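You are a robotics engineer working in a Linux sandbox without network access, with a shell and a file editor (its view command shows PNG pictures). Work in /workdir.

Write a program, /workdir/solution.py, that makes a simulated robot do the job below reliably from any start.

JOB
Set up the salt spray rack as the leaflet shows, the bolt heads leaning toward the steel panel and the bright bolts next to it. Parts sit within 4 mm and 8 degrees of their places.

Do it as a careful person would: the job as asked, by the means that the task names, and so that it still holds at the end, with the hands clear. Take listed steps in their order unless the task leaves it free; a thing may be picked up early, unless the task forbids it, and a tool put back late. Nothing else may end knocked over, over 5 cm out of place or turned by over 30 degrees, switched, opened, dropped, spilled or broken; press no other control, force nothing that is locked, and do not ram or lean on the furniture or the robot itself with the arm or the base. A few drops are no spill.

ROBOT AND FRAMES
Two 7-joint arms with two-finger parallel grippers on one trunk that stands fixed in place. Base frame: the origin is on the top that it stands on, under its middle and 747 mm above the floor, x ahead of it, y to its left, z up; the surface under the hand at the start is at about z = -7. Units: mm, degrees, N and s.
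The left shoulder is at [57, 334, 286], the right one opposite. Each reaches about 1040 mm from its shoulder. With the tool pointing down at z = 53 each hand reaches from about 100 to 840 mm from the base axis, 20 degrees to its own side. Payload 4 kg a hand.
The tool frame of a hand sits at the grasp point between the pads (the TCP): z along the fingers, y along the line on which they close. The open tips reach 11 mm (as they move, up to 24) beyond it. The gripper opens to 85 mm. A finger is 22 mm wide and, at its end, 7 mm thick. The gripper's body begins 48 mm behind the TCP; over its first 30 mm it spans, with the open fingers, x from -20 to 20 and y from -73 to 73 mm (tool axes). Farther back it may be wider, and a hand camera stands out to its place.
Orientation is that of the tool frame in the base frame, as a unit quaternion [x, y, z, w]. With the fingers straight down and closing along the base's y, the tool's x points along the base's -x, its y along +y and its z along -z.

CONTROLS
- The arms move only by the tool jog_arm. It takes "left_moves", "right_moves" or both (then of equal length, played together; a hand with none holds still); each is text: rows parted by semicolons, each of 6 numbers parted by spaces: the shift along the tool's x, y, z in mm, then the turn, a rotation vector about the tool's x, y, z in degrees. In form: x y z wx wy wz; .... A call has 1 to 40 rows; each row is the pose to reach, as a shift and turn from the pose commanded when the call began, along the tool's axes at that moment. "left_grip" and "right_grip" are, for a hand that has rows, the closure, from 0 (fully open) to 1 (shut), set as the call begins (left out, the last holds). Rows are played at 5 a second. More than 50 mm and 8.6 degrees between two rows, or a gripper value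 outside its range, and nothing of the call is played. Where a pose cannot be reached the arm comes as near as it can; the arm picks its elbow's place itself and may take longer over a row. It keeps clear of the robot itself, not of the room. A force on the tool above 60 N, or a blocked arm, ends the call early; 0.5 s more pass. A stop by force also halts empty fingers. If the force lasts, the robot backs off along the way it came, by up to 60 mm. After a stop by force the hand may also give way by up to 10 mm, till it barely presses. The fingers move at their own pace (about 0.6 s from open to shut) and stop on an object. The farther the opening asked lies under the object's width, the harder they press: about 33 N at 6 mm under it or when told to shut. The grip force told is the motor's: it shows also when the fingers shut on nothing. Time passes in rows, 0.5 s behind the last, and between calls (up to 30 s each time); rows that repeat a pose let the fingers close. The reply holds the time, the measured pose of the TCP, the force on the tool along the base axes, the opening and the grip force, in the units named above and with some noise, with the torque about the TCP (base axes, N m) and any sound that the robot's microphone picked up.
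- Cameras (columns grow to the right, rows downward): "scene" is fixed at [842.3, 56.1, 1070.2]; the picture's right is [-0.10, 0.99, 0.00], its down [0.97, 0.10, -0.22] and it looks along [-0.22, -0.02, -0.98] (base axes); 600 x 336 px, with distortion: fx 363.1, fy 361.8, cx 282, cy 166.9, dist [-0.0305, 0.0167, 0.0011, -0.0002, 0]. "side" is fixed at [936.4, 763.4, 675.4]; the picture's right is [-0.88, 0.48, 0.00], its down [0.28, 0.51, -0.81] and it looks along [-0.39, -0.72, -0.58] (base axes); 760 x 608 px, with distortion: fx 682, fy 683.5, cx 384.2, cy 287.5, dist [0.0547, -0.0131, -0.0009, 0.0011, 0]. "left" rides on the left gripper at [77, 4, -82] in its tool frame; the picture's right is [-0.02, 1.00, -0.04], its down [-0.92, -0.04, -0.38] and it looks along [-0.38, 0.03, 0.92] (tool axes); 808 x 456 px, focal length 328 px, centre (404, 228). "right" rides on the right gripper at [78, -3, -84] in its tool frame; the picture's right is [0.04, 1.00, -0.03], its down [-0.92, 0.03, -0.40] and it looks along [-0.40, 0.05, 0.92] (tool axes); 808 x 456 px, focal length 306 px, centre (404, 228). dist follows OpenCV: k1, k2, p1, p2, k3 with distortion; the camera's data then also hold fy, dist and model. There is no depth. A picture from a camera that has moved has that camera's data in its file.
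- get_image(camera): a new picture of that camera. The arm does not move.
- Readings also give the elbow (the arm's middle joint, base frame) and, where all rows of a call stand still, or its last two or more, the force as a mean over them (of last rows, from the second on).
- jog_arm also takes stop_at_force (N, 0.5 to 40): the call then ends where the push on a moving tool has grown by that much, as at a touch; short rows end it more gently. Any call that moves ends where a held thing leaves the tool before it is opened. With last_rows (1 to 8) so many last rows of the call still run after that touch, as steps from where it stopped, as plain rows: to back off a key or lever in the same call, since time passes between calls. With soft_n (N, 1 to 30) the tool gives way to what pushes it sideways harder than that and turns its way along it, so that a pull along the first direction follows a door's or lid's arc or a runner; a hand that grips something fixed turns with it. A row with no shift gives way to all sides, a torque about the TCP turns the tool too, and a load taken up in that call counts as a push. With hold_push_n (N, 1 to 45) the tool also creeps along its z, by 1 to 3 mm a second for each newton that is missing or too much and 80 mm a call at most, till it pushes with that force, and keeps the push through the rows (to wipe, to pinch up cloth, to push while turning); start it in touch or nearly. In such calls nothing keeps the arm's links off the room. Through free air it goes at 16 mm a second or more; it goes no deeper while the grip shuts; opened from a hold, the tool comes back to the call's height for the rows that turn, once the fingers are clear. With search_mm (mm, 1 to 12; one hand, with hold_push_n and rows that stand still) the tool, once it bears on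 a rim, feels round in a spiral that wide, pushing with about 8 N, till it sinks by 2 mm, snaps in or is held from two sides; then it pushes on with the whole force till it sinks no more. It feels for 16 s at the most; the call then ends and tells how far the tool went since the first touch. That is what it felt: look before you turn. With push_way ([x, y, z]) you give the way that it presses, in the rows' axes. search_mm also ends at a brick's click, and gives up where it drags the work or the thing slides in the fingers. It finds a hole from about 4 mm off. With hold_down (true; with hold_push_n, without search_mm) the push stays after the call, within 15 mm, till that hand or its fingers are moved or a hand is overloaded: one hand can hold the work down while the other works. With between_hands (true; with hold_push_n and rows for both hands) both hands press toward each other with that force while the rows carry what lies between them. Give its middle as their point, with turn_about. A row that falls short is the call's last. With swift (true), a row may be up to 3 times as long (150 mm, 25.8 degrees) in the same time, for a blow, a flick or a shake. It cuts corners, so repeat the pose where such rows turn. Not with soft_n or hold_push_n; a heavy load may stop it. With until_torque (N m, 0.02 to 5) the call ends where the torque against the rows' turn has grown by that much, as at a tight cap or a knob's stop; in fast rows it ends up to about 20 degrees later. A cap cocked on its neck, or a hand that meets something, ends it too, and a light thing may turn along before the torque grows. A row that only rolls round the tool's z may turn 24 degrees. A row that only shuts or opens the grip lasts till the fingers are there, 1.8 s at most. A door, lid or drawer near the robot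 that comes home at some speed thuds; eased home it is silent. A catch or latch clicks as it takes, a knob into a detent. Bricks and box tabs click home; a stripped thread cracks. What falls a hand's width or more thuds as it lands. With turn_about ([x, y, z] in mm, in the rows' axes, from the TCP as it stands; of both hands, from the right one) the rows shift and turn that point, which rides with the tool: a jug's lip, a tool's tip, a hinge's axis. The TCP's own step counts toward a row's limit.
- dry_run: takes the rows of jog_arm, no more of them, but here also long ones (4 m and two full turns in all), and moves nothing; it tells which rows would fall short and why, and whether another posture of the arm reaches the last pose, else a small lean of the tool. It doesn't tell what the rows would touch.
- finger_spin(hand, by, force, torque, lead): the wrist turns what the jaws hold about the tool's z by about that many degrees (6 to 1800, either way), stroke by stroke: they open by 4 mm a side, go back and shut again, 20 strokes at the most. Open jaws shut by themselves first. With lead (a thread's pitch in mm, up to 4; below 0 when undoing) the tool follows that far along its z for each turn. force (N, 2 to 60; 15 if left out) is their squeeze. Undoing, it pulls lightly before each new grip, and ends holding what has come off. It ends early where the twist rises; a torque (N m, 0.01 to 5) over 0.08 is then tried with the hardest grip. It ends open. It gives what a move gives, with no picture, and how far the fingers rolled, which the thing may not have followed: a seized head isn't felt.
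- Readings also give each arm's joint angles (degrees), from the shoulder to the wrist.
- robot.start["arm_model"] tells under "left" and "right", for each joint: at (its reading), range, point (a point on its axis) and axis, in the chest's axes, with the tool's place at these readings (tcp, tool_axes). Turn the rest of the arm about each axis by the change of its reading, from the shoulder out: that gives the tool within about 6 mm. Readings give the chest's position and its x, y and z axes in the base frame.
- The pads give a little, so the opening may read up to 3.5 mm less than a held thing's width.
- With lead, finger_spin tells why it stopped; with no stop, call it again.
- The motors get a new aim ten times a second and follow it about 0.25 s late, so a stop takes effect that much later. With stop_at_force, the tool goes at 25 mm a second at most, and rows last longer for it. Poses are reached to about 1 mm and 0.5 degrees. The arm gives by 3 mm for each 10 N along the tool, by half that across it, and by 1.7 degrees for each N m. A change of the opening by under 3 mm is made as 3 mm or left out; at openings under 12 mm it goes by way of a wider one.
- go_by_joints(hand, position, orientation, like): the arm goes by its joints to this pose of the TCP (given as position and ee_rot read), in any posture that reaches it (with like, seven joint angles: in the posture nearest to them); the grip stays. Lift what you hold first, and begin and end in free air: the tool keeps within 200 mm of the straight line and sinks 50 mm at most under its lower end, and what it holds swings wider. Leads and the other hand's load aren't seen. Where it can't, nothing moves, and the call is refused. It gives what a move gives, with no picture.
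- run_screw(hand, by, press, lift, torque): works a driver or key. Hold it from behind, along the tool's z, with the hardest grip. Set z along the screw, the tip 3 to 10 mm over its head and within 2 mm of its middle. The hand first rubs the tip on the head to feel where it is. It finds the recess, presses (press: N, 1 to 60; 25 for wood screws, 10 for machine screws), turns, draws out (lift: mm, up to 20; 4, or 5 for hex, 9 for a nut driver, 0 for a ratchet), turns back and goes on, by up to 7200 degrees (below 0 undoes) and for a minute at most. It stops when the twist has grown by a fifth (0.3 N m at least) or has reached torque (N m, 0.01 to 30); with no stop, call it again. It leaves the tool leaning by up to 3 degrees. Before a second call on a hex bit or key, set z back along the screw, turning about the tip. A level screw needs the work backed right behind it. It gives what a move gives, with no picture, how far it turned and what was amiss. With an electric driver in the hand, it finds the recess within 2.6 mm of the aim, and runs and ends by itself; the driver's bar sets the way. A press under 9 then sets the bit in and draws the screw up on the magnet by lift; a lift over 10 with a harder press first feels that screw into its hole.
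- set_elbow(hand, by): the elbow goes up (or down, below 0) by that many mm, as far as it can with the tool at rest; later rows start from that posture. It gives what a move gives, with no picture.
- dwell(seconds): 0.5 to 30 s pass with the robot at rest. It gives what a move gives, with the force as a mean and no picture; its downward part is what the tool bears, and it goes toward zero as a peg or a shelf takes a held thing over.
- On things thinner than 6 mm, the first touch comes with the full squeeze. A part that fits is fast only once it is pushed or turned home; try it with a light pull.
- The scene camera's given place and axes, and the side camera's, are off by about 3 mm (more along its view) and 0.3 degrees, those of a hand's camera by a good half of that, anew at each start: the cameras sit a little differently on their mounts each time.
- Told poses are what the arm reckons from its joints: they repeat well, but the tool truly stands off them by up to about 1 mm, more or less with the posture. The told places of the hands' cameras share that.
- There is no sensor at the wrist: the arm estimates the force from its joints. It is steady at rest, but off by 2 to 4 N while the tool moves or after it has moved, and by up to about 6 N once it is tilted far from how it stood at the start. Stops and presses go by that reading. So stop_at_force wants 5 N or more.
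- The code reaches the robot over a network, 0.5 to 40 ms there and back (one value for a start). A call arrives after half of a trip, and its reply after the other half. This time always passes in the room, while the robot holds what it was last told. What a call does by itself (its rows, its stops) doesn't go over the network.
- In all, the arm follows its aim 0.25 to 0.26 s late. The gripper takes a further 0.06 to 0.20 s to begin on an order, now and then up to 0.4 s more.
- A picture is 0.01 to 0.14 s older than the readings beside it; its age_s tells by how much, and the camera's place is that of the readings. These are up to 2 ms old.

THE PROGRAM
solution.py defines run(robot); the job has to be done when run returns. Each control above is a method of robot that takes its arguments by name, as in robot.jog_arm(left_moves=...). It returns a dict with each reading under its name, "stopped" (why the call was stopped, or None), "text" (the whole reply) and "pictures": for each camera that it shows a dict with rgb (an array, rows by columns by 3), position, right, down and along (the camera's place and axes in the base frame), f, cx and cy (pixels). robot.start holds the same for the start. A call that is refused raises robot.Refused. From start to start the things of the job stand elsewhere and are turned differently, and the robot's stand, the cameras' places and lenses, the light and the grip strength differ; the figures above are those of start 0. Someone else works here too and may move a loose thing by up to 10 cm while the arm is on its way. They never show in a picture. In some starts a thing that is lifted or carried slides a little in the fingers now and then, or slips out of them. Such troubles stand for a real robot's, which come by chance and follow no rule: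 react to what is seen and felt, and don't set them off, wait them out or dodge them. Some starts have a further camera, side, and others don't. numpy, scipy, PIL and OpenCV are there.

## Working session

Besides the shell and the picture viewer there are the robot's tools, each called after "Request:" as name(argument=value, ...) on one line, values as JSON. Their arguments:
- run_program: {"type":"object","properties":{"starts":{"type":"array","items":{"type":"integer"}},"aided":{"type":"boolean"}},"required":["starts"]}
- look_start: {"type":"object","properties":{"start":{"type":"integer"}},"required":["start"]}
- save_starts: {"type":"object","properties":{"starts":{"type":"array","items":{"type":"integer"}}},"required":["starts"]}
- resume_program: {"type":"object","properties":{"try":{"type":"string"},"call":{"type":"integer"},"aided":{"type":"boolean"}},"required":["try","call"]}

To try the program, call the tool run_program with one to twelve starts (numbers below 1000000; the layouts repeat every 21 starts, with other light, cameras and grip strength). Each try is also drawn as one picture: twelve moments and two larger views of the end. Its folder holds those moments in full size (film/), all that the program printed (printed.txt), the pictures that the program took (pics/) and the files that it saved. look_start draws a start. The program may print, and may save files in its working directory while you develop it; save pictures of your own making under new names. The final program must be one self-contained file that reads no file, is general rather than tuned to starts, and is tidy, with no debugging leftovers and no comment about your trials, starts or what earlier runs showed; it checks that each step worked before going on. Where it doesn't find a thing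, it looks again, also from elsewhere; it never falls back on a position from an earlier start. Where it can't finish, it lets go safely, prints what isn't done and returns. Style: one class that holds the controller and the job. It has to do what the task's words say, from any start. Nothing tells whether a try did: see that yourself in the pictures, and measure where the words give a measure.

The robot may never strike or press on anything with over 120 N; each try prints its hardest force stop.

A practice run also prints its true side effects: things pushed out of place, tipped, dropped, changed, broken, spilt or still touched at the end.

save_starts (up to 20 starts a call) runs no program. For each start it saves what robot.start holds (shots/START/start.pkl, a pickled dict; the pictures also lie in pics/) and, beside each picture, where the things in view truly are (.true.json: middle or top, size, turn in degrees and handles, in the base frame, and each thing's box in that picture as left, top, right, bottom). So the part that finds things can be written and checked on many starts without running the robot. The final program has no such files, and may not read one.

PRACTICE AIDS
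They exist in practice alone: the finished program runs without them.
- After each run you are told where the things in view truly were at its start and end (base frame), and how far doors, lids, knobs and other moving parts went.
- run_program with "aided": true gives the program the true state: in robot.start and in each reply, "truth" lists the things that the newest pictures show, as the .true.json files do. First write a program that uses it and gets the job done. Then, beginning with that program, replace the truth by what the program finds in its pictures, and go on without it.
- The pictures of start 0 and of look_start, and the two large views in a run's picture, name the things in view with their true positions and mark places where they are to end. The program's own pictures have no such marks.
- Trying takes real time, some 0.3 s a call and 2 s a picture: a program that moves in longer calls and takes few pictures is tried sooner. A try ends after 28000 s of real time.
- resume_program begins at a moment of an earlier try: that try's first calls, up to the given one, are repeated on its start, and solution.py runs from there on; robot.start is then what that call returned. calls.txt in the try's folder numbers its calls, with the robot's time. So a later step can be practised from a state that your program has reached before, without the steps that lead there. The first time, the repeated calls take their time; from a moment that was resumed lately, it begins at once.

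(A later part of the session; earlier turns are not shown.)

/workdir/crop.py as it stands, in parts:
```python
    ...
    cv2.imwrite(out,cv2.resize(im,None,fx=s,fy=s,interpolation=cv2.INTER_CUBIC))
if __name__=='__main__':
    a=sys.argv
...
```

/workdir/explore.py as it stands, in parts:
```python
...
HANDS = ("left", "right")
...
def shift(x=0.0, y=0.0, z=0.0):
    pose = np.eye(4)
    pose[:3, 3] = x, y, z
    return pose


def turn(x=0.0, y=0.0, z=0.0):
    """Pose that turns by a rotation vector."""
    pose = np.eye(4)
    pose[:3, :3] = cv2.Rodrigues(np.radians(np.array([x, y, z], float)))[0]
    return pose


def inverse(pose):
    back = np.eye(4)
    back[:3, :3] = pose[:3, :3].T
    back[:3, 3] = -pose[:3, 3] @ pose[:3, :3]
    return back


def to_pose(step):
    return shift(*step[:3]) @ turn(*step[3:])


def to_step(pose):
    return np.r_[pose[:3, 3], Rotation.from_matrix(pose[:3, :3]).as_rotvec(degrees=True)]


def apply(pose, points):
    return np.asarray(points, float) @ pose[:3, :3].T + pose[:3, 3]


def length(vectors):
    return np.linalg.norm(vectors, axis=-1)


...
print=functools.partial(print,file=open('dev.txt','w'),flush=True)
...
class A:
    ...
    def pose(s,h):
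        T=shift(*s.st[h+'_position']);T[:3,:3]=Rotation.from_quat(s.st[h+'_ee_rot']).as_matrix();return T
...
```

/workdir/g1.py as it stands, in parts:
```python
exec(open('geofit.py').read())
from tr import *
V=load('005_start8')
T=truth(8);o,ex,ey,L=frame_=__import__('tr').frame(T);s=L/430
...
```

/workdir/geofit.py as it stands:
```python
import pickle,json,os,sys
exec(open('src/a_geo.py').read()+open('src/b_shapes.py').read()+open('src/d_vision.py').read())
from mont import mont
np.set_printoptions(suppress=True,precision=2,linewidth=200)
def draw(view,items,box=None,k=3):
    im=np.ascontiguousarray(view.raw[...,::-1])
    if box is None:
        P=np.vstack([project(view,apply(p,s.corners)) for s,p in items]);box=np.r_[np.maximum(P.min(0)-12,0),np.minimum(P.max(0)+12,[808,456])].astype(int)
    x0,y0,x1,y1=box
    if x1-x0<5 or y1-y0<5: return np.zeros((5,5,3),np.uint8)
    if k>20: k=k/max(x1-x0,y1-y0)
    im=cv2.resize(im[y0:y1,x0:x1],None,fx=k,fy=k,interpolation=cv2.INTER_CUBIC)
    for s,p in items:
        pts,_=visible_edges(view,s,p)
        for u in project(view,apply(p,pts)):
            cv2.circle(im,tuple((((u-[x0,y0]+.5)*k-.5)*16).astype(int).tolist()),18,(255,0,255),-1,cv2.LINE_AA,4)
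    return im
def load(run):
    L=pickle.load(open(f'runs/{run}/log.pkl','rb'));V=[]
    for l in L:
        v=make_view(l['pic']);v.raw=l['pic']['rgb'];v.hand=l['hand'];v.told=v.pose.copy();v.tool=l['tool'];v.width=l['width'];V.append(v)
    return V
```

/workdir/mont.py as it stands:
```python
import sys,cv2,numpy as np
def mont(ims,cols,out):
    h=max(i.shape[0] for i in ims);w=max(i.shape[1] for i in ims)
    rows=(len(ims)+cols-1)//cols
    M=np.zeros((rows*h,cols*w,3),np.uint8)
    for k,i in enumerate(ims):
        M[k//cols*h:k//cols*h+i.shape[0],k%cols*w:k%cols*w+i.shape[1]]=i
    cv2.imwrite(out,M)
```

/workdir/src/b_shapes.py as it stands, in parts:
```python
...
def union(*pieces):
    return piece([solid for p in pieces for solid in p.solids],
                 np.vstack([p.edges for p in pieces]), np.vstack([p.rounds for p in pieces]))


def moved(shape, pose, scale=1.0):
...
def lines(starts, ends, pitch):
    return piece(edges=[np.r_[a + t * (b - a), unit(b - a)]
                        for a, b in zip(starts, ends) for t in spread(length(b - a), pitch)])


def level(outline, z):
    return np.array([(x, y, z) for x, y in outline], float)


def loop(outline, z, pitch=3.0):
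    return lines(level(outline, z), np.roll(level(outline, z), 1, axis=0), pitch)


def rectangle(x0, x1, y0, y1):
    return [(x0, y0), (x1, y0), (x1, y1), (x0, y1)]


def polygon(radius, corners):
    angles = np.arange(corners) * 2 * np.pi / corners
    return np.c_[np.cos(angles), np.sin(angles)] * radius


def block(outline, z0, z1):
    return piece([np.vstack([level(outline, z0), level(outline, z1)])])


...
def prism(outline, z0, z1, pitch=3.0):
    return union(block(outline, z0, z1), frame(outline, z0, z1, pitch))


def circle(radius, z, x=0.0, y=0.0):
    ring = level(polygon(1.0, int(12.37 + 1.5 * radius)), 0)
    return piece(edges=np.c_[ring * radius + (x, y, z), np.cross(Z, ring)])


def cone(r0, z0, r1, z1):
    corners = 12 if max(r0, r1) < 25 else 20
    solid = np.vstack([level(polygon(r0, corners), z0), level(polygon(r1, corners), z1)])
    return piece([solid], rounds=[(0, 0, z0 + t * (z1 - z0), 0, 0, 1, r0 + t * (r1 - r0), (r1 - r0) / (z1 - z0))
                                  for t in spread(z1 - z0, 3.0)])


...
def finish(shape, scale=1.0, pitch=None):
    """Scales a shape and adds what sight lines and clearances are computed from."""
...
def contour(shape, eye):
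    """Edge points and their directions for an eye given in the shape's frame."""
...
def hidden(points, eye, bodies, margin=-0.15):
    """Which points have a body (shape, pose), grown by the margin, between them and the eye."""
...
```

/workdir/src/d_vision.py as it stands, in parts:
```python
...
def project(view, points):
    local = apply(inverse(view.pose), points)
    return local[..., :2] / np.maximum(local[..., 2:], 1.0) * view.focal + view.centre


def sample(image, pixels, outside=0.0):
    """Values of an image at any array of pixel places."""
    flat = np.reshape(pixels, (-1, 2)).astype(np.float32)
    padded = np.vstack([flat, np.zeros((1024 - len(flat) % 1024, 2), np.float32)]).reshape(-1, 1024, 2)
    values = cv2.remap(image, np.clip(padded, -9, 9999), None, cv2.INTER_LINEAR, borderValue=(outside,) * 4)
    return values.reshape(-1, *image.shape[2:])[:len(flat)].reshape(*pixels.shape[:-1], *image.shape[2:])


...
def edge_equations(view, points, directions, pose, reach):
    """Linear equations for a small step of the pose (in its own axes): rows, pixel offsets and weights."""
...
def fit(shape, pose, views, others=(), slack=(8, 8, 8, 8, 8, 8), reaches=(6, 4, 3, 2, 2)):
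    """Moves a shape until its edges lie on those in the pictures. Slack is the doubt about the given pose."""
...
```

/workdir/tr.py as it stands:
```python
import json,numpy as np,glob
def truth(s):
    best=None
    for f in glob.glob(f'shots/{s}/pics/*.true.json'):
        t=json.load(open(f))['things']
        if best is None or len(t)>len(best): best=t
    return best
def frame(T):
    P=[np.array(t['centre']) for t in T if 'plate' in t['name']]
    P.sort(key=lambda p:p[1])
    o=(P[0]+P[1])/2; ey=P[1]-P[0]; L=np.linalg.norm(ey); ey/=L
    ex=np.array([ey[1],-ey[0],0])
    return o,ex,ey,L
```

View /workdir/v/a.png

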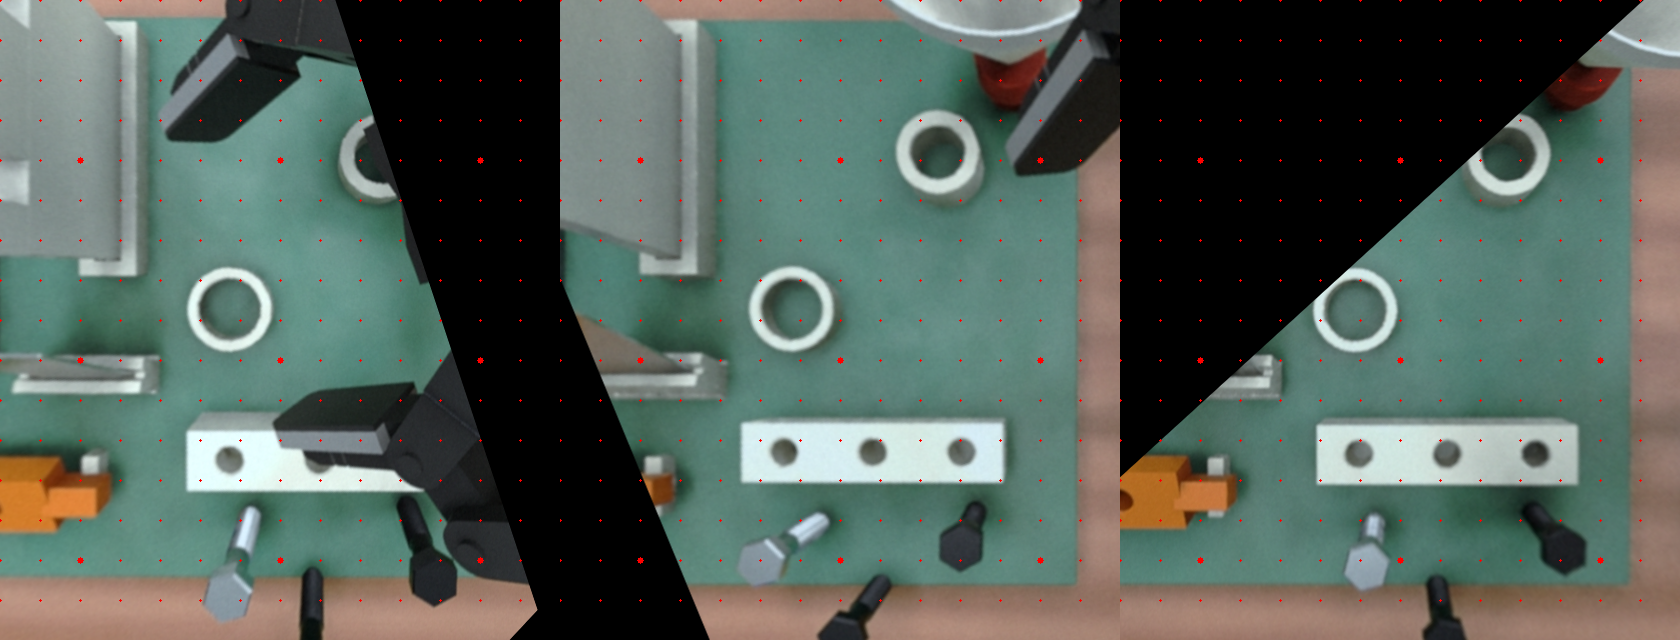

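View /workdir/v/b.png

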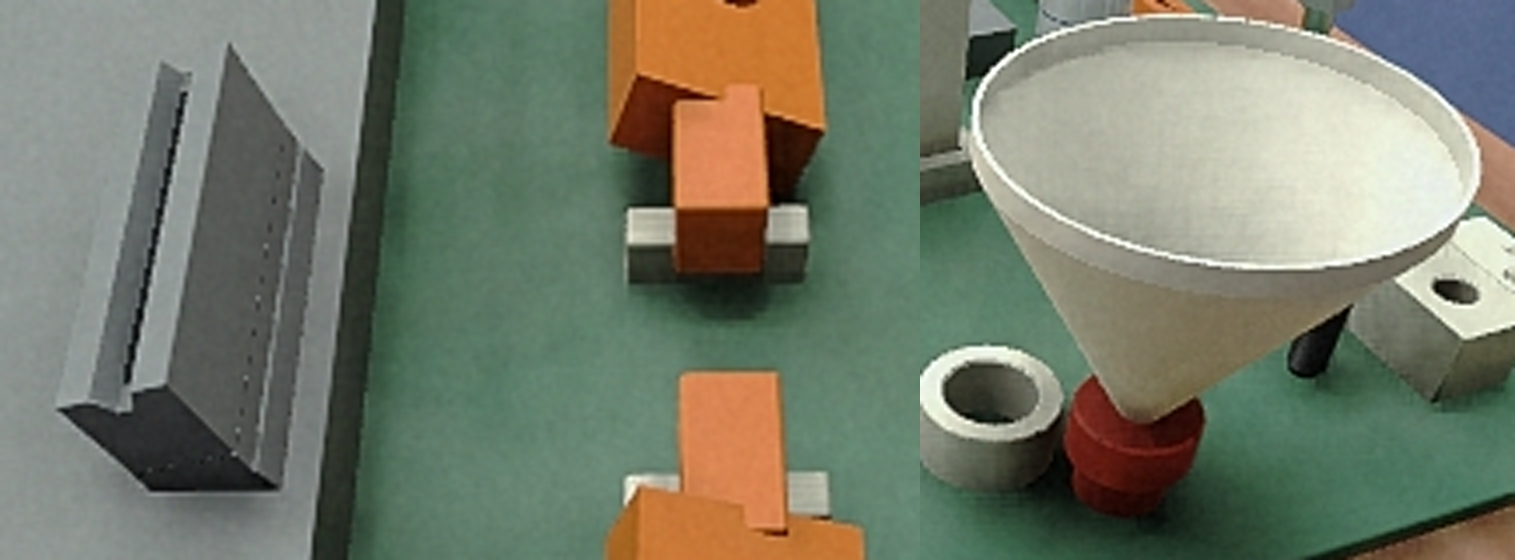

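```bash
cd /workdir; cat > g2.py <<'E'
exec(open('geofit.py').read())
import tr
G=dict(kit=dict(m0=-75,m1=215,mv=420,b0=-70,b1=110,bz=16,sl=55.6,sw=6.5,sv=85,kv=127,kr=15.6,ku=0,kz=4,hu=-4,hl=62,hv=215,hw=13,hz=12,
  tu=75,tv=275,tr=21,tri=15.5,tz=12,fu=0,fv=350,fr=19.5,fri=12.5,fz=20,bu=145,bw=14,bv=320,bl=61,bh=24,bp=42,br=6.5,ru=166,rv=115,rp=89,rl=15,rw=4,rz=10,
  pu=104.5,pw=7.5,pl=28.5,ph=21,qu=106,qv=205,qh=20,pg=3),
 plate=dict(n0=-40,n1=-24.5,n2=24.5,n3=40,f=66,t0=88,t1=82,t2=78,w=6,l=55),
 bar=dict(l=100,b=77,w=16,t=7,tw=7,tt=7,p=45,r=6.5,a=20),
 bolt=dict(r=6,R=10.4,h=45,H=52.5),
 tube=dict(r=15,ri=13,h=100),
 funnel=dict(r=12,z1=14,rc=16,z2=26,rn=6,z3=100,R=50,H=106),
 panel=dict(w=25,h=80))
if os.path.exists('G.json'):
    for k,g in json.load(open('G.json')).items(): G[k].update(g)
SIDEWAYS=turn(x=90)  # outline (u,z), extruded along -v
def build(k,g):
    g=Record(**g)
    if k=='kit':
        P=[block(rectangle(g.m0,g.m1,-g.mv,g.mv),-8,0),loop(rectangle(g.m0,g.m1,-g.mv,g.mv),0,12),prism(rectangle(g.b0,g.b1,-150,150),0,g.bz,6)]
        for s in(1,-1):
            P+=[loop(rectangle(-g.sl,g.sl,s*g.sv-g.sw,s*g.sv+g.sw),g.bz),circle(g.kr,g.bz,g.ku,s*g.kv),prism(rectangle(g.hu-g.hl,g.hu+g.hl,s*g.hv-g.hw,s*g.hv+g.hw),0,g.hz,5),
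              prism(rectangle(g.bu-g.bw,g.bu+g.bw,s*g.bv-g.bl,s*g.bv+g.bl),0,g.bh,5)]
            P+=[circle(g.br,g.bh,g.bu,s*g.bv+i*g.bp) for i in(-1,0,1)]
            for u,v,r,ri,z in((g.tu,g.tv,g.tr,g.tri,g.tz),(g.fu,g.fv,g.fr,g.fri,g.fz)):
                P.append(moved(union(cone(r,0,r,z),circle(r,z),circle(ri,z),circle(r,0)),shift(u,s*v)))
            for i in(1,-1): P.append(moved(prism(rectangle(-g.rl,g.rl,-g.rw,g.rw),0,g.rz),shift(g.ru,s*g.rv+i*g.rp)))
        for u,v,z,h in((g.pu,0,g.bz,g.ph),(g.qu,g.qv,0,g.qh)):
            P.append(moved(prism(rectangle(-g.pw,g.pw,-g.pl,g.pl),-4,h),shift(u,v,z)@turn(y=-20)))
        return union(*P)
    if k=='plate':
        c=1.5;out=[(-g.l,0)];P=[block(rectangle(-g.l,g.l,0,g.f),-g.w,g.w)]
        for a,b,t in((-g.l,g.n0,g.t0),(g.n1,g.n2,g.t1),(g.n3,g.l,g.t2)):
            tooth=[(a,g.f),(a,t-c),(a+c,t),(b-c,t),(b,t-c),(b,g.f)];out+=tooth;P.append(block(tooth,-g.w,g.w))
        out=out[:1]+out[2:-1]+[(g.l,0)]
        return moved(union(frame(out,-g.w,g.w),*P),SIDEWAYS)
    if k=='bar':
        P=[prism(rectangle(-g.w,g.w,-g.b,g.b),-g.t,g.t,4)]+[circle(g.r,g.t,0,i*g.p) for i in(-1,0,1)]
        return union(moved(union(*P),turn(y=g.a)),*[prism(rectangle(-g.tw,g.tw,s*g.b,s*g.l),-g.tt,g.tt) for s in(1,-1)])
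    if k=='bolt': return union(cone(g.r,0,g.r,g.h),circle(g.r,0),moved(prism(polygon(g.R,6),g.h,g.H,2.5),turn(z=30)))
    if k=='tube': return union(cone(g.r,0,g.r,g.h),circle(g.r,0),circle(g.r,g.h),circle(g.ri,g.h))
    if k=='funnel': return union(cone(g.r,0,g.r,g.z1),circle(g.r,0),cone(g.rc,g.z1,g.rc,g.z2),circle(g.rc,g.z1),circle(g.rc,g.z2),circle(g.rn,g.z2),cone(g.rn,g.z2,g.R,g.z3),cone(g.R,g.z3,g.R,g.H),circle(g.R,g.z3),circle(g.R,g.H))
    if k=='panel': return prism(rectangle(-.5,.5,-g.w,g.w),0,g.h)
H=dict(plate=44,bar=0,bolt=26.25,tube=50,funnel=53,panel=40)
def setup(run,st):
    V=load(run);T=tr.truth(st);o,ex,ey,L=tr.frame(T);s=L/430;a=np.degrees(np.arctan2(ex[1],ex[0]))
    O=[['kit',shift(o[0],o[1],o[2]-47*s)@turn(z=a)@shift(x=4*s)]]
    for t in T:
        k=[k for k in H if k in t['name']]
        if not k: continue
        k=k[0];p=shift(*t['centre'])@turn(z=t['yaw']-(90 if k in('plate','bar','panel') else 0))@turn(y=-t['tilt'])@shift(z=-H[k]*s)
        O.append([k,p])
    return Record(V=[v for v in V if v.width>80],s=s,O=O,he={h:np.eye(4) for h in HANDS},dv=None)
if __name__=='__main__':
  R=[setup('005_start1',1),setup('005_start8',8)]
  for r in R:
    r.dv=[np.zeros(6) for v in r.V]
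    for v in r.V:
        dark=np.max([w.rgb.max(2) for w in r.V if w.hand==v.hand],axis=0) if not hasattr(v,'done') else None
        if dark is not None:
            m=(dark<110).astype(np.uint8);m[:250]=0;m=1-cv2.dilate(m,np.ones((25,25),np.uint8));m[:4]=0;m[-4:]=0;m[:,:4]=0;m[:,-4:]=0
            for w in r.V:
                if w.hand==v.hand: w.clear=m;w.done=1
  if os.path.exists('R.pkl'):
    for r,q in zip(R,pickle.load(open('R.pkl','rb'))): r.s,r.O,r.he,r.dv=q
  for it,(reach,gs) in enumerate(eval(sys.argv[1])):
    idx={};n=0;prior=[];pull=[]
    def add(key,sig,val=None):
        global n
        idx[key]=np.arange(n,n+len(sig));n+=len(sig);prior.extend(sig);pull.extend(np.zeros(len(sig)) if val is None else -val)
    for k in G: add(k,[gs]*len(G[k]))
    for i,r in enumerate(R):
        add((i,'s'),[.01])
        for h in HANDS: add((i,h),[3]*3+[.4]*3,to_step(r.he[h]))
        for j in range(len(r.O)): add((i,'o',j),[3]*6)
        for j in range(len(r.V)): add((i,'v',j),[.15]*3+[.015]*3,r.dv[j])
    A=np.diag(np.array(prior)**-2.);b=A@np.array(pull)
    S={k:build(k,G[k]) for k in G};D={k:[build(k,{**G[k],p:G[k][p]+1e-5}) for p in G[k]] for k in G}
    stat={k:[] for k in G}
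    for i,r in enumerate(R):
        F={k:finish(S[k],r.s) for k in G};bodies=[(F[k],p) for k,p in r.O]
        for jv,v in enumerate(r.V):
            v.pose=v.told@r.he[v.hand]@to_pose(r.dv[jv]);eye=v.pose[:3,3]
            for j,(k,p) in enumerate(r.O):
                e=apply(inverse(p),eye)/r.s
                P,Dr=contour(S[k],e);W=apply(p,P*r.s)
                keep=(sample(v.clear,project(v,W))>0)&(apply(inverse(v.pose),W)[:,2]>30)&(length(W-eye)<380)
                if keep.sum()<5: continue
                keep[keep]=~hidden(W[keep],eye,bodies)
                if keep.sum()<5: continue
                rows,off,w=edge_equations(v,P[keep]*r.s,Dr[keep],p,reach)
                tc=inverse(v.pose)@p;pc=rows[:,:3]@tc[:3,:3].T;rc=-np.c_[pc,np.radians(np.cross(apply(tc,P[keep]*r.s),pc))]
                rg=np.array([np.sum((contour(d,e)[0][keep]-P[keep])*rows[:,:3],1)*r.s/1e-5 for d in D[k]]).T
                J=np.c_[rg,np.sum(P[keep]*rows[:,:3],1),rc,rows,rc];ii=np.r_[idx[k],idx[i,'s'],idx[i,v.hand],idx[i,'o',j],idx[i,'v',jv]]
                ww=w/(1+(off/(reach/2))**2)**2
                A[np.ix_(ii,ii)]+=J.T@(J*ww[:,None]);b[ii]+=J.T@(ww*off);stat[k].append(np.where(w>0,abs(off),9))
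    x=np.linalg.solve(A,b)
    for k in G:
        for p,d in zip(G[k],x[idx[k]]): G[k][p]+=d
    for i,r in enumerate(R):
        r.s+=x[idx[i,'s']][0]
        for h in HANDS: r.he[h]=r.he[h]@to_pose(x[idx[i,h]])
        for j in range(len(r.O)): r.O[j][1]=r.O[j][1]@to_pose(x[idx[i,'o',j]])
        for j in range(len(r.V)): r.dv[j]=r.dv[j]+x[idx[i,'v',j]]
  print({k:(round(np.median(np.concatenate(s)),2),round(np.mean(np.concatenate(s)<1),2)) for k,s in stat.items()}.__repr__().replace('np.float64',''))
  for k in G: print(k,' '.join(f'{p}={x:.2f}' for p,x in G[k].items()))
  for r in R: print(r.s,[to_step(r.he[h]) for h in HANDS],np.std(r.dv,axis=0),to_step(r.O[0][1]))
  json.dump(G,open('G.json','w'));pickle.dump([(r.s,r.O,r.he,r.dv) for r in R],open('R.pkl','wb'))
  r=R[1];F={k:finish(build(k,G[k]),r.s) for k in G};B=[(F[k],p) for k,p in r.O]
  mont([draw(r.V[i],B,(x,0,x+500,330),1.7) for i,x in((11,0),(13,130),(15,80),(18,250))],2,'v/a.png')
E
time python3 g2.py "[(8,.01),(6,.01),(6,.01),(6,3),(6,3),(5,3),(5,3),(4,3),(4,3),(3,3),(3,3),(2,3),(2,3)]"
```

```text
{'kit': ((0.22), (0.82)), 'plate': ((0.38), (0.7)), 'bar': ((0.23), (0.84)), 'bolt': ((0.5), (0.69)), 'tube': ((0.37), (0.78)), 'funnel': ((0.19), (0.88)), 'panel': ((0.88), (0.58))}
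kit m0=-73.09 m1=219.26 mv=419.66 b0=-70.02 b1=108.09 bz=17.53 sl=55.34 sw=6.29 sv=84.95 kv=126.47 kr=15.55 ku=-0.10 kz=4.00 hu=-4.95 hl=63.05 hv=214.98 hw=14.06 hz=13.39 tu=75.05 tv=274.98 tr=20.92 tri=15.53 tz=11.35 fu=0.01 fv=349.98 fr=19.93 fri=13.14 fz=19.36 bu=145.16 bw=14.14 bv=319.96 bl=62.02 bh=23.40 bp=42.31 br=6.40 ru=165.15 rv=114.93 rp=88.89 rl=14.82 rw=3.97 rz=9.41 pu=101.96 pw=5.94 pl=30.08 ph=16.37 qu=109.30 qv=205.09 qh=19.45 pg=3.00
plate n0=-37.41 n1=-22.51 n2=22.59 n3=37.49 f=69.42 t0=85.80 t1=85.76 t2=77.73 w=6.02 l=54.80
bar l=99.77 b=77.96 w=16.15 t=6.98 tw=6.86 tt=6.88 p=48.00 r=6.29 a=20.89
bolt r=5.67 R=10.20 h=43.53 H=49.30
tube r=15.01 ri=14.92 h=99.14
funnel r=12.68 z1=13.60 rc=16.79 z2=26.31 rn=5.23 z3=98.55 R=50.20 H=104.29
panel w=25.25 h=77.49
0.9429822969568818 [array([ 1.29,  0.14,  1.94, -0.23,  0.15, -0.25]), array([-0.02, -0.68, -2.14,  0.08,  0.1 ,  0.05])] [0.19 0.18 0.13 0.01 0.01 0.01] [402.9   52.97   1.96  -0.01   0.07   1.73]
0.9973177777563745 [array([-0.06,  0.02, -2.52, -0.09, -0.07, -0.13]), array([-3.66,  1.54, -1.52, -0.06, -0.04,  0.19])] [0.55 0.55 0.33 0.03 0.03 0.01] [463.38  34.25   8.99   0.02   0.21  -5.84]
real	0m45.665s
user	1m14.548s
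sys	0m1.015s
```

View /workdir/v/a.png

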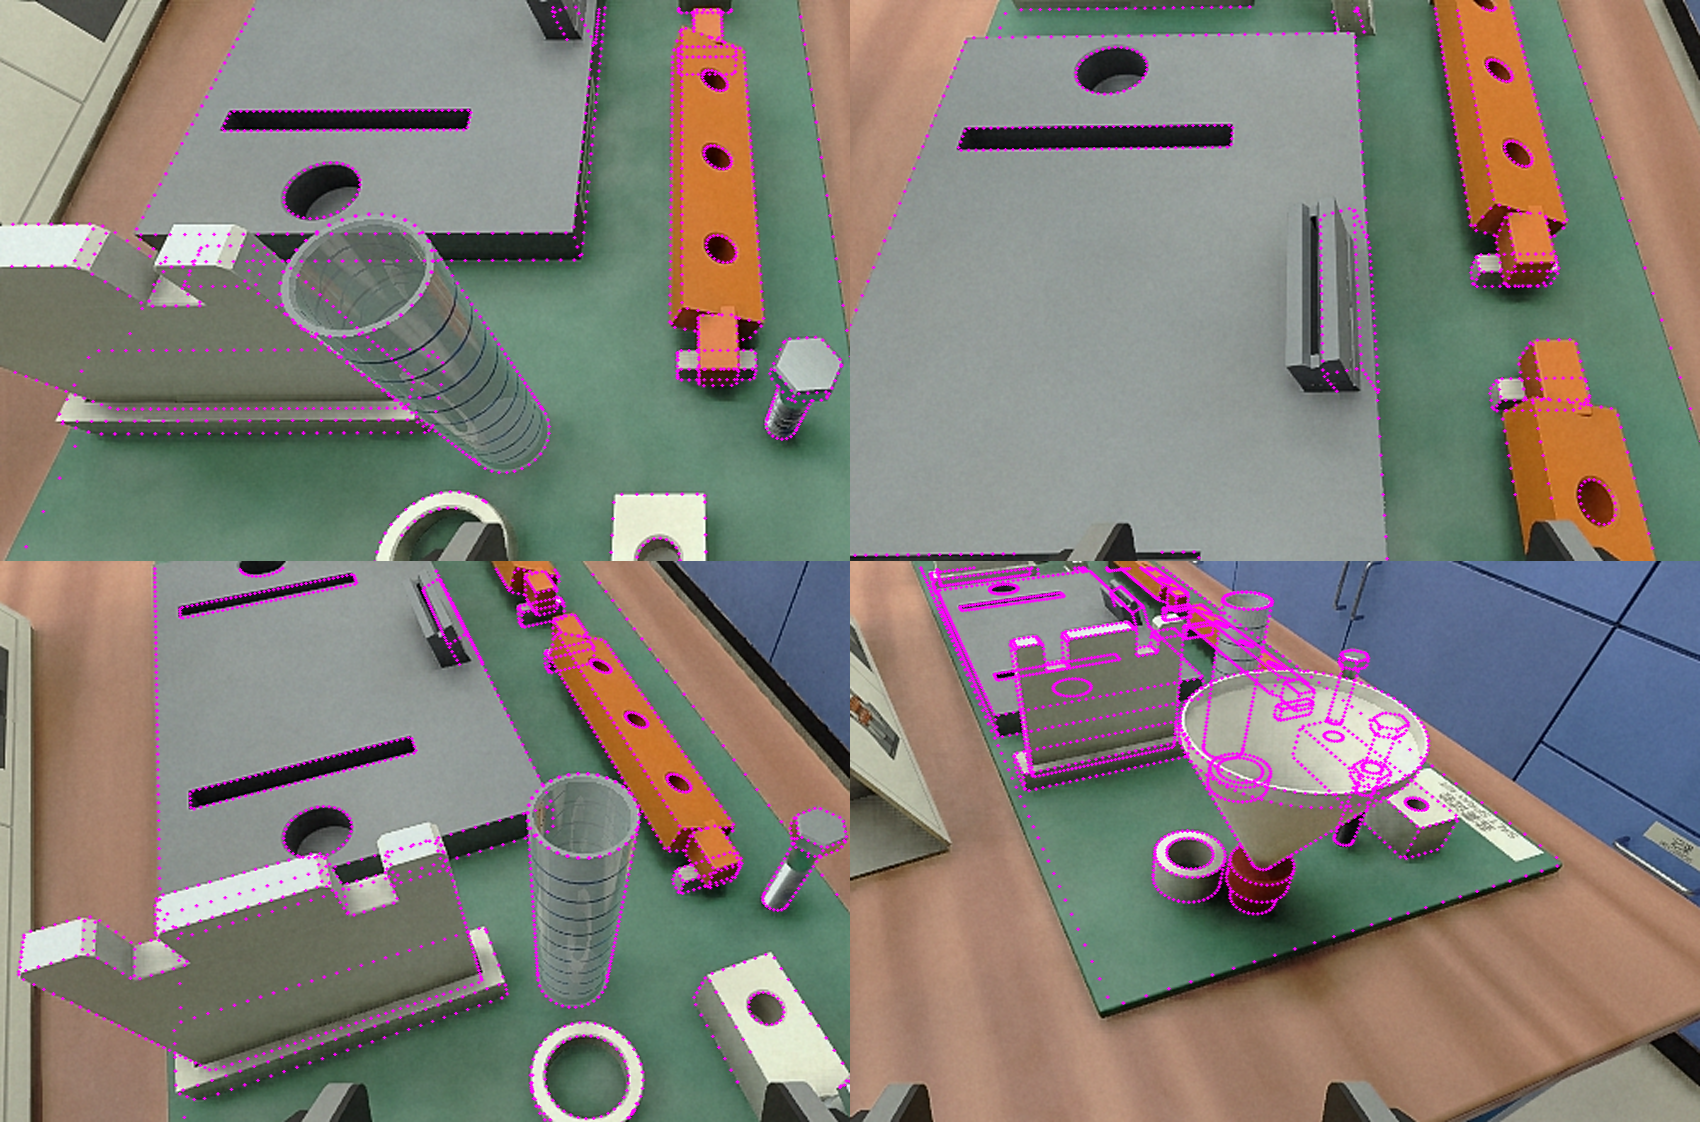

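```bash
cd /workdir; python3 - <<'E'
import json
s=open('g2.py').read()
s=s.replace("f=66,","f=66,f0=72,").replace("P=[block(rectangle(-g.l,g.l,0,g.f),-g.w,g.w)]","P=[block(rectangle(-g.l,g.l,0,g.f),-g.w,g.w),block(rectangle(-g.l,0,0,g.f0),-g.w,g.w)]")
s=s.replace("for a,b,t in((-g.l,g.n0,g.t0),(g.n1,g.n2,g.t1),(g.n3,g.l,g.t2)):","for a,b,t,fa,fb in((-g.l,g.n0,g.t0,g.f0,g.f0),(g.n1,g.n2,g.t1,g.f0,g.f),(g.n3,g.l,g.t2,g.f,g.f)):").replace("[(a,g.f),","[(a,fa),").replace("(b,g.f)]","(b,fb)]")
s=s.replace("P.append(moved(prism(rectangle(-g.pw,g.pw,-g.pl,g.pl),-4,h),","P.append(moved(union(prism(rectangle(-g.pw,g.pw,-g.pl,g.pl),-4,h),lines(level([(g.pg,-28),(-g.pg,-28)],h),level([(g.pg,28),(-g.pg,28)],h),3),loop(rectangle(-g.ps,g.ps,-g.psl,g.psl),h-g.pd+0)) if 0 else union(block(rectangle(-g.pw,g.pw,-g.pl,g.pl),-4,h-g.pd),*[block(rectangle(i*g.pg,i*g.pw,-g.pl,g.pl),-4,h) for i in(1,-1)],frame(rectangle(-g.pw,g.pw,-g.pl,g.pl),-4,h),lines(level([(g.pg,-28),(-g.pg,-28)],h),level([(g.pg,28),(-g.pg,28)],h),3),loop(rectangle(-g.ps,g.ps,-g.psl,g.psl),h-g.pd,1.5)),").replace("pg=3)","pg=3,ps=1,psl=26,pd=3)")
s=s.replace("mont([draw(r.V[i],B,(x,0,x+500,330),1.7) for i,x in((11,0),(13,130),(15,80),(18,250))],2,'v/a.png')","mont([draw(r.V[i],B,b,560) for i,b in((12,(230,50,360,180)),(13,(340,110,470,240)),(15,(90,130,380,330)),(11,(430,185,510,265)),(11,(160,120,330,290)),(18,(430,60,600,230)))],3,'v/a.png')")
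open('g2.py','w').write(s)
G=json.load(open('G.json'))
G['kit'].update(m0=-80,pu=95,pw=7,ph=21,qu=107,qh=21);G['plate'].update(t0=88,t1=88,t2=80,f=68,f0=74);G['bolt'].update(r=6,R=10.4,h=45,H=52.5);G['tube']['ri']=13;G['panel']['h']=80
json.dump(G,open('G.json','w'))
import pickle,g2
R=pickle.load(open('R.pkl','rb'));N=[g2.setup('005_start1',1),g2.setup('005_start8',8)]
pickle.dump([(r[0],r[1][:1]+n.O[1:],r[2],r[3]) for r,n in zip(R,N)],open('R.pkl','wb'))
E
sed -i 's/pts,_=visible_edges(view,s,p)/pts,_=visible_edges(view,s,p,items)/' geofit.py
export OMP_NUM_THREADS=1; time python3 g2.py "[(4,.01),(4,.01),(5,1),(4,1),(4,1),(3,1),(3,3),(2,3),(2,3),(2,3),(1.5,3),(1.5,3)]"
```

```text
{'kit': ((0.21), (0.85)), 'plate': ((0.38), (0.7)), 'bar': ((0.21), (0.84)), 'bolt': ((0.51), (0.68)), 'tube': ((0.41), (0.74)), 'funnel': ((0.22), (0.86)), 'panel': ((0.87), (0.59))}
kit m0=-79.31 m1=219.30 mv=419.71 b0=-70.03 b1=108.08 bz=17.66 sl=55.34 sw=6.29 sv=84.95 kv=126.46 kr=15.55 ku=-0.13 kz=4.00 hu=-4.96 hl=63.08 hv=215.03 hw=14.03 hz=13.43 tu=75.05 tv=275.04 tr=20.93 tri=15.54 tz=11.42 fu=0.01 fv=350.05 fr=19.94 fri=13.15 fz=19.47 bu=145.18 bw=14.14 bv=320.03 bl=62.05 bh=23.49 bp=42.31 br=6.41 ru=165.18 rv=114.95 rp=88.91 rl=14.80 rw=3.98 rz=9.49 pu=95.19 pw=8.07 pl=29.99 ph=22.06 qu=107.27 qv=205.01 qh=20.01 pg=2.57 ps=2.71 psl=26.07 pd=4.71
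plate n0=-37.40 n1=-22.46 n2=22.63 n3=37.56 f=71.40 f0=71.59 t0=87.96 t1=87.86 t2=79.59 w=6.03 l=54.80
bar l=99.78 b=77.99 w=16.14 t=7.02 tw=6.87 tt=6.87 p=48.01 r=6.35 a=20.91
bolt r=5.70 R=10.24 h=43.46 H=49.17
tube r=15.03 ri=13.77 h=99.17
funnel r=12.67 z1=13.57 rc=16.78 z2=26.24 rn=5.17 z3=98.54 R=50.20 H=104.26
panel w=25.24 h=79.86
0.9428034103184884 [array([ 1.28,  0.14,  1.96, -0.23,  0.15, -0.24]), array([-0.02, -0.66, -2.1 ,  0.08,  0.1 ,  0.05])] [0.19 0.18 0.12 0.01 0.01 0.01] [402.91  52.97   1.86  -0.     0.06   1.73]
0.9971481346712097 [array([-0.07, -0.02, -2.54, -0.1 , -0.08, -0.13]), array([-3.61,  1.61, -1.55, -0.04, -0.06,  0.2 ])] [0.56 0.54 0.31 0.03 0.03 0.01] [463.37  34.26   8.91   0.01   0.2   -5.85]
real	0m46.513s
user	0m46.239s
sys	0m0.264s
```

View /workdir/v/a.png

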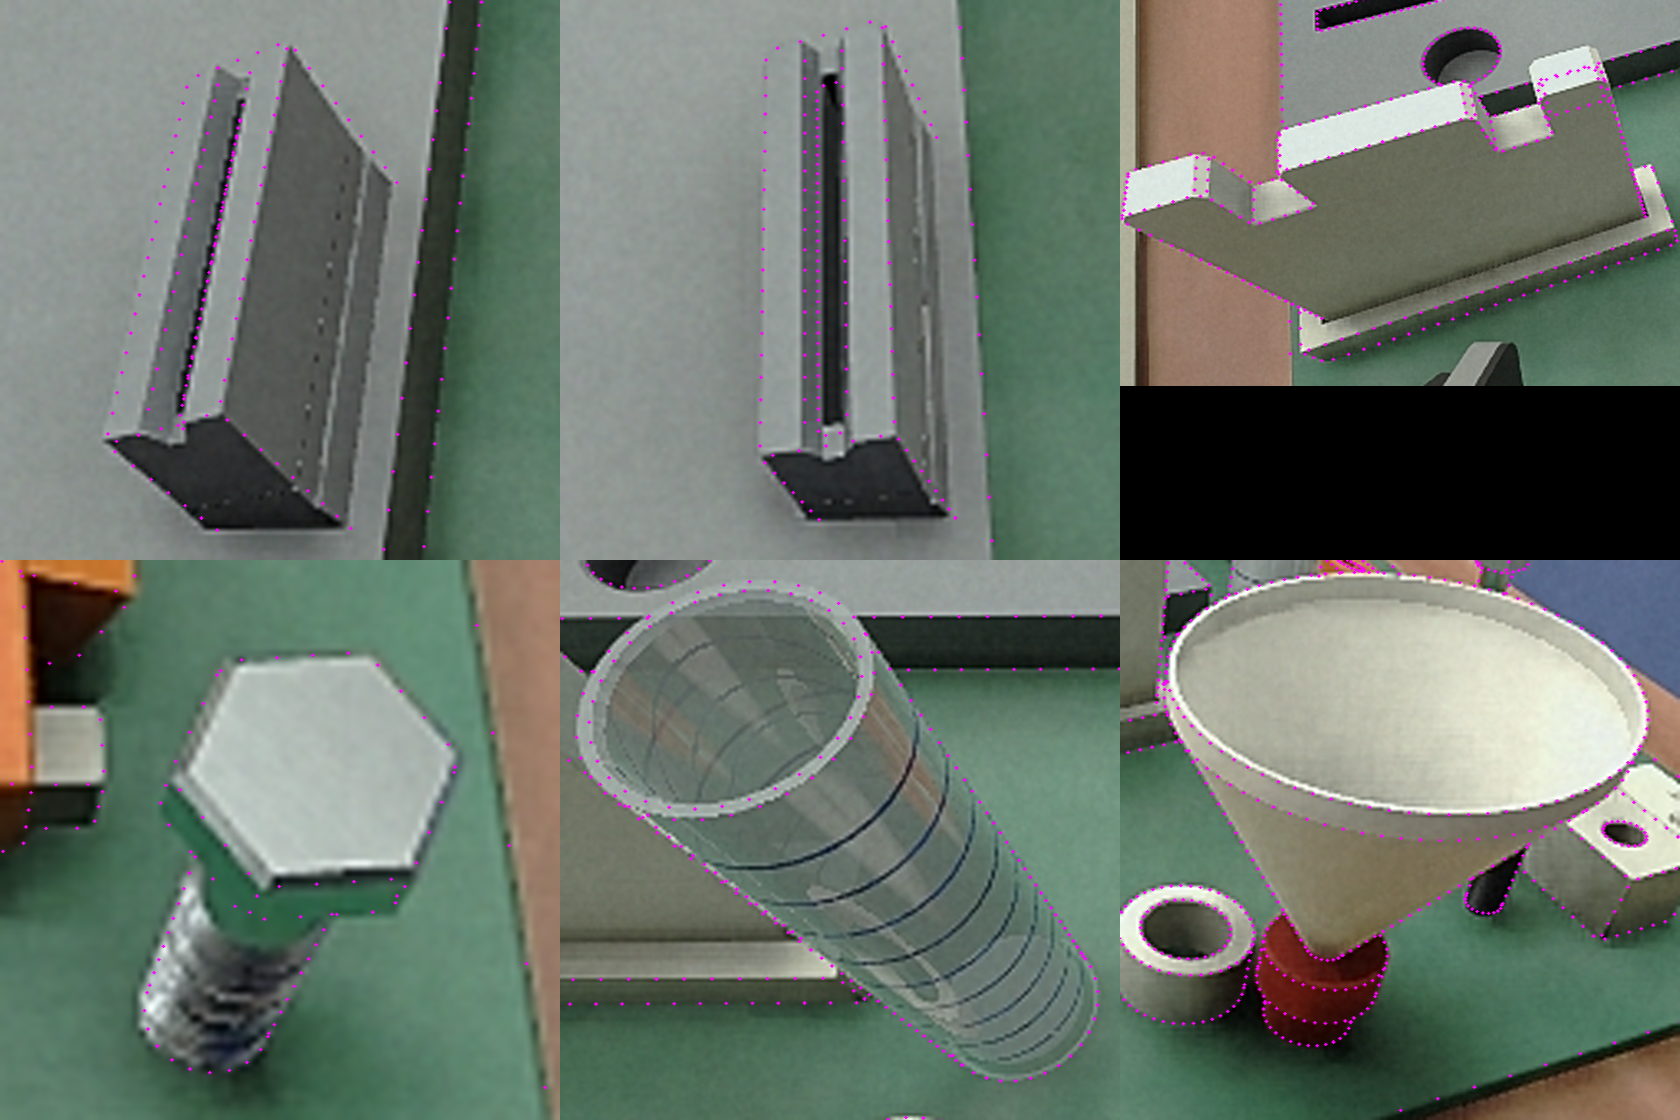

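```bash
cd /workdir
cat > g3.py <<'E'
exec(open('geofit.py').read())
R=pickle.load(open('R.pkl','rb'))
for r in R:
    K=r[1][0][1]
    for k,p in r[1][1:]:
        if k in('panel','plate','bar'): x=to_step(inverse(K)@p);x[:3]/=r[0];print(k,x)
    print([(k,round(float(to_step(inverse(K)@p)[2]/r[0]),1)) for k,p in r[1][1:] if k in('bolt','tube','funnel')])
ims=[]
for run,r in zip(('005_start1','005_start8'),R):
    V=load(run)
    for h in HANDS:
        W=[v for v in V if v.hand==h]
        m0=inverse(W[0].tool)@W[0].told
        mount=m0@to_pose(np.mean([to_step(inverse(m0)@inverse(v.tool)@v.told) for v in W],0))@r[2][h]
        for v in W[-8:]:
            v.pose=mount;w=v.width
            tip=-30.5+np.sqrt(55**2-(w/2-6.5)**2)
            F=finish(union(*[prism(rectangle(-11,11,s*w/2,s*(w/2+7.5)),tip-37.5,tip,1.5) for s in(1,-1)]))
            f=fit(F,np.eye(4),[v],slack=(3,3,3,.01,.01,.01))
            if round(w) in(85,55,40,20): print(run,h,w,round(tip,1),to_step(f.pose)[:3],round(f.match,2))
            if round(w) in(85,40) and (h=='right' or run[-1]=='1'): ims.append(draw(v,[(F,f.pose)],(220,250,600,410),2.2))
mont(ims,2,'v/a.png')
E
python3 g3.py
```

```text
plate [  -4.89 -214.81    2.85    0.05   -0.1    -0.1 ]
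bar [ 165.14 -114.86   16.64    0.03   -1.67    0.01]
plate [ -4.84 215.16   2.86   0.1   -0.1    0.07]
bar [165.15 114.97  16.64  -0.01  -1.48  -0.02]
panel [110.97 204.92   5.7   -0.04 -20.87   0.26]
[('bolt', 2.2), ('bolt', 6.0), ('bolt', 2.3), ('tube', 1.1), ('funnel', 1.6), ('bolt', 2.2), ('bolt', 4.9), ('bolt', -5.7), ('tube', -7.0), ('funnel', 1.8)]
plate [  -4.94 -215.04    2.76   -0.07   -0.17   -0.1 ]
bar [ 165.15 -114.9    16.66    0.     -1.22    0.  ]
plate [ -4.84 215.11   2.84   0.09  -0.18   0.05]
bar [165.23 114.97  16.65  -0.01  -1.47  -0.05]
panel [110.52 204.41   5.88  -0.82 -20.25   0.18]
[('bolt', 2.4), ('bolt', 4.9), ('bolt', 2.4), ('tube', 0.6), ('funnel', 1.5), ('bolt', 2.3), ('bolt', 2.6), ('bolt', 2.5), ('tube', -6.8), ('funnel', 1.4)]
005_start1 left 85.2 11.0 [ 0.14 -0.11 -0.45] 0.5
005_start1 left 55.2 20.3 [ 0.39 -0.09 -0.83] 0.48
005_start1 left 40.4 22.8 [-0.03 -0.11 -0.51] 0.49
005_start1 left 20.4 24.4 [-2.73 -0.15 -0.09] 0.57
005_start1 right 85.2 11.0 [ 0.41 -0.06  0.2 ] 0.39
005_start1 right 55.2 20.3 [ 0.33 -0.04 -0.05] 0.44
005_start1 right 40.0 22.8 [ 0.83 -0.05 -0.57] 0.46
005_start1 right 19.9 24.4 [-1.24 -0.2   1.55] 0.38
005_start8 left 85.2 11.0 [ 1.11  0.62 -1.03] 0.39
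005_start8 left 55.2 20.3 [ 0.77  0.63 -1.21] 0.43
005_start8 left 40.4 22.8 [ 0.76  0.68 -1.1 ] 0.44
005_start8 left 20.4 24.4 [-2.01  0.8  -0.39] 0.52
005_start8 right 85.2 11.0 [-0.34 -0.24 -1.04] 0.51
005_start8 right 55.2 20.3 [-0.23 -0.22 -1.25] 0.49
005_start8 right 40.0 22.8 [ 0.18 -0.21 -1.64] 0.5
005_start8 right 20.0 24.4 [ 0.18 -0.2  -1.59] 0.48
```

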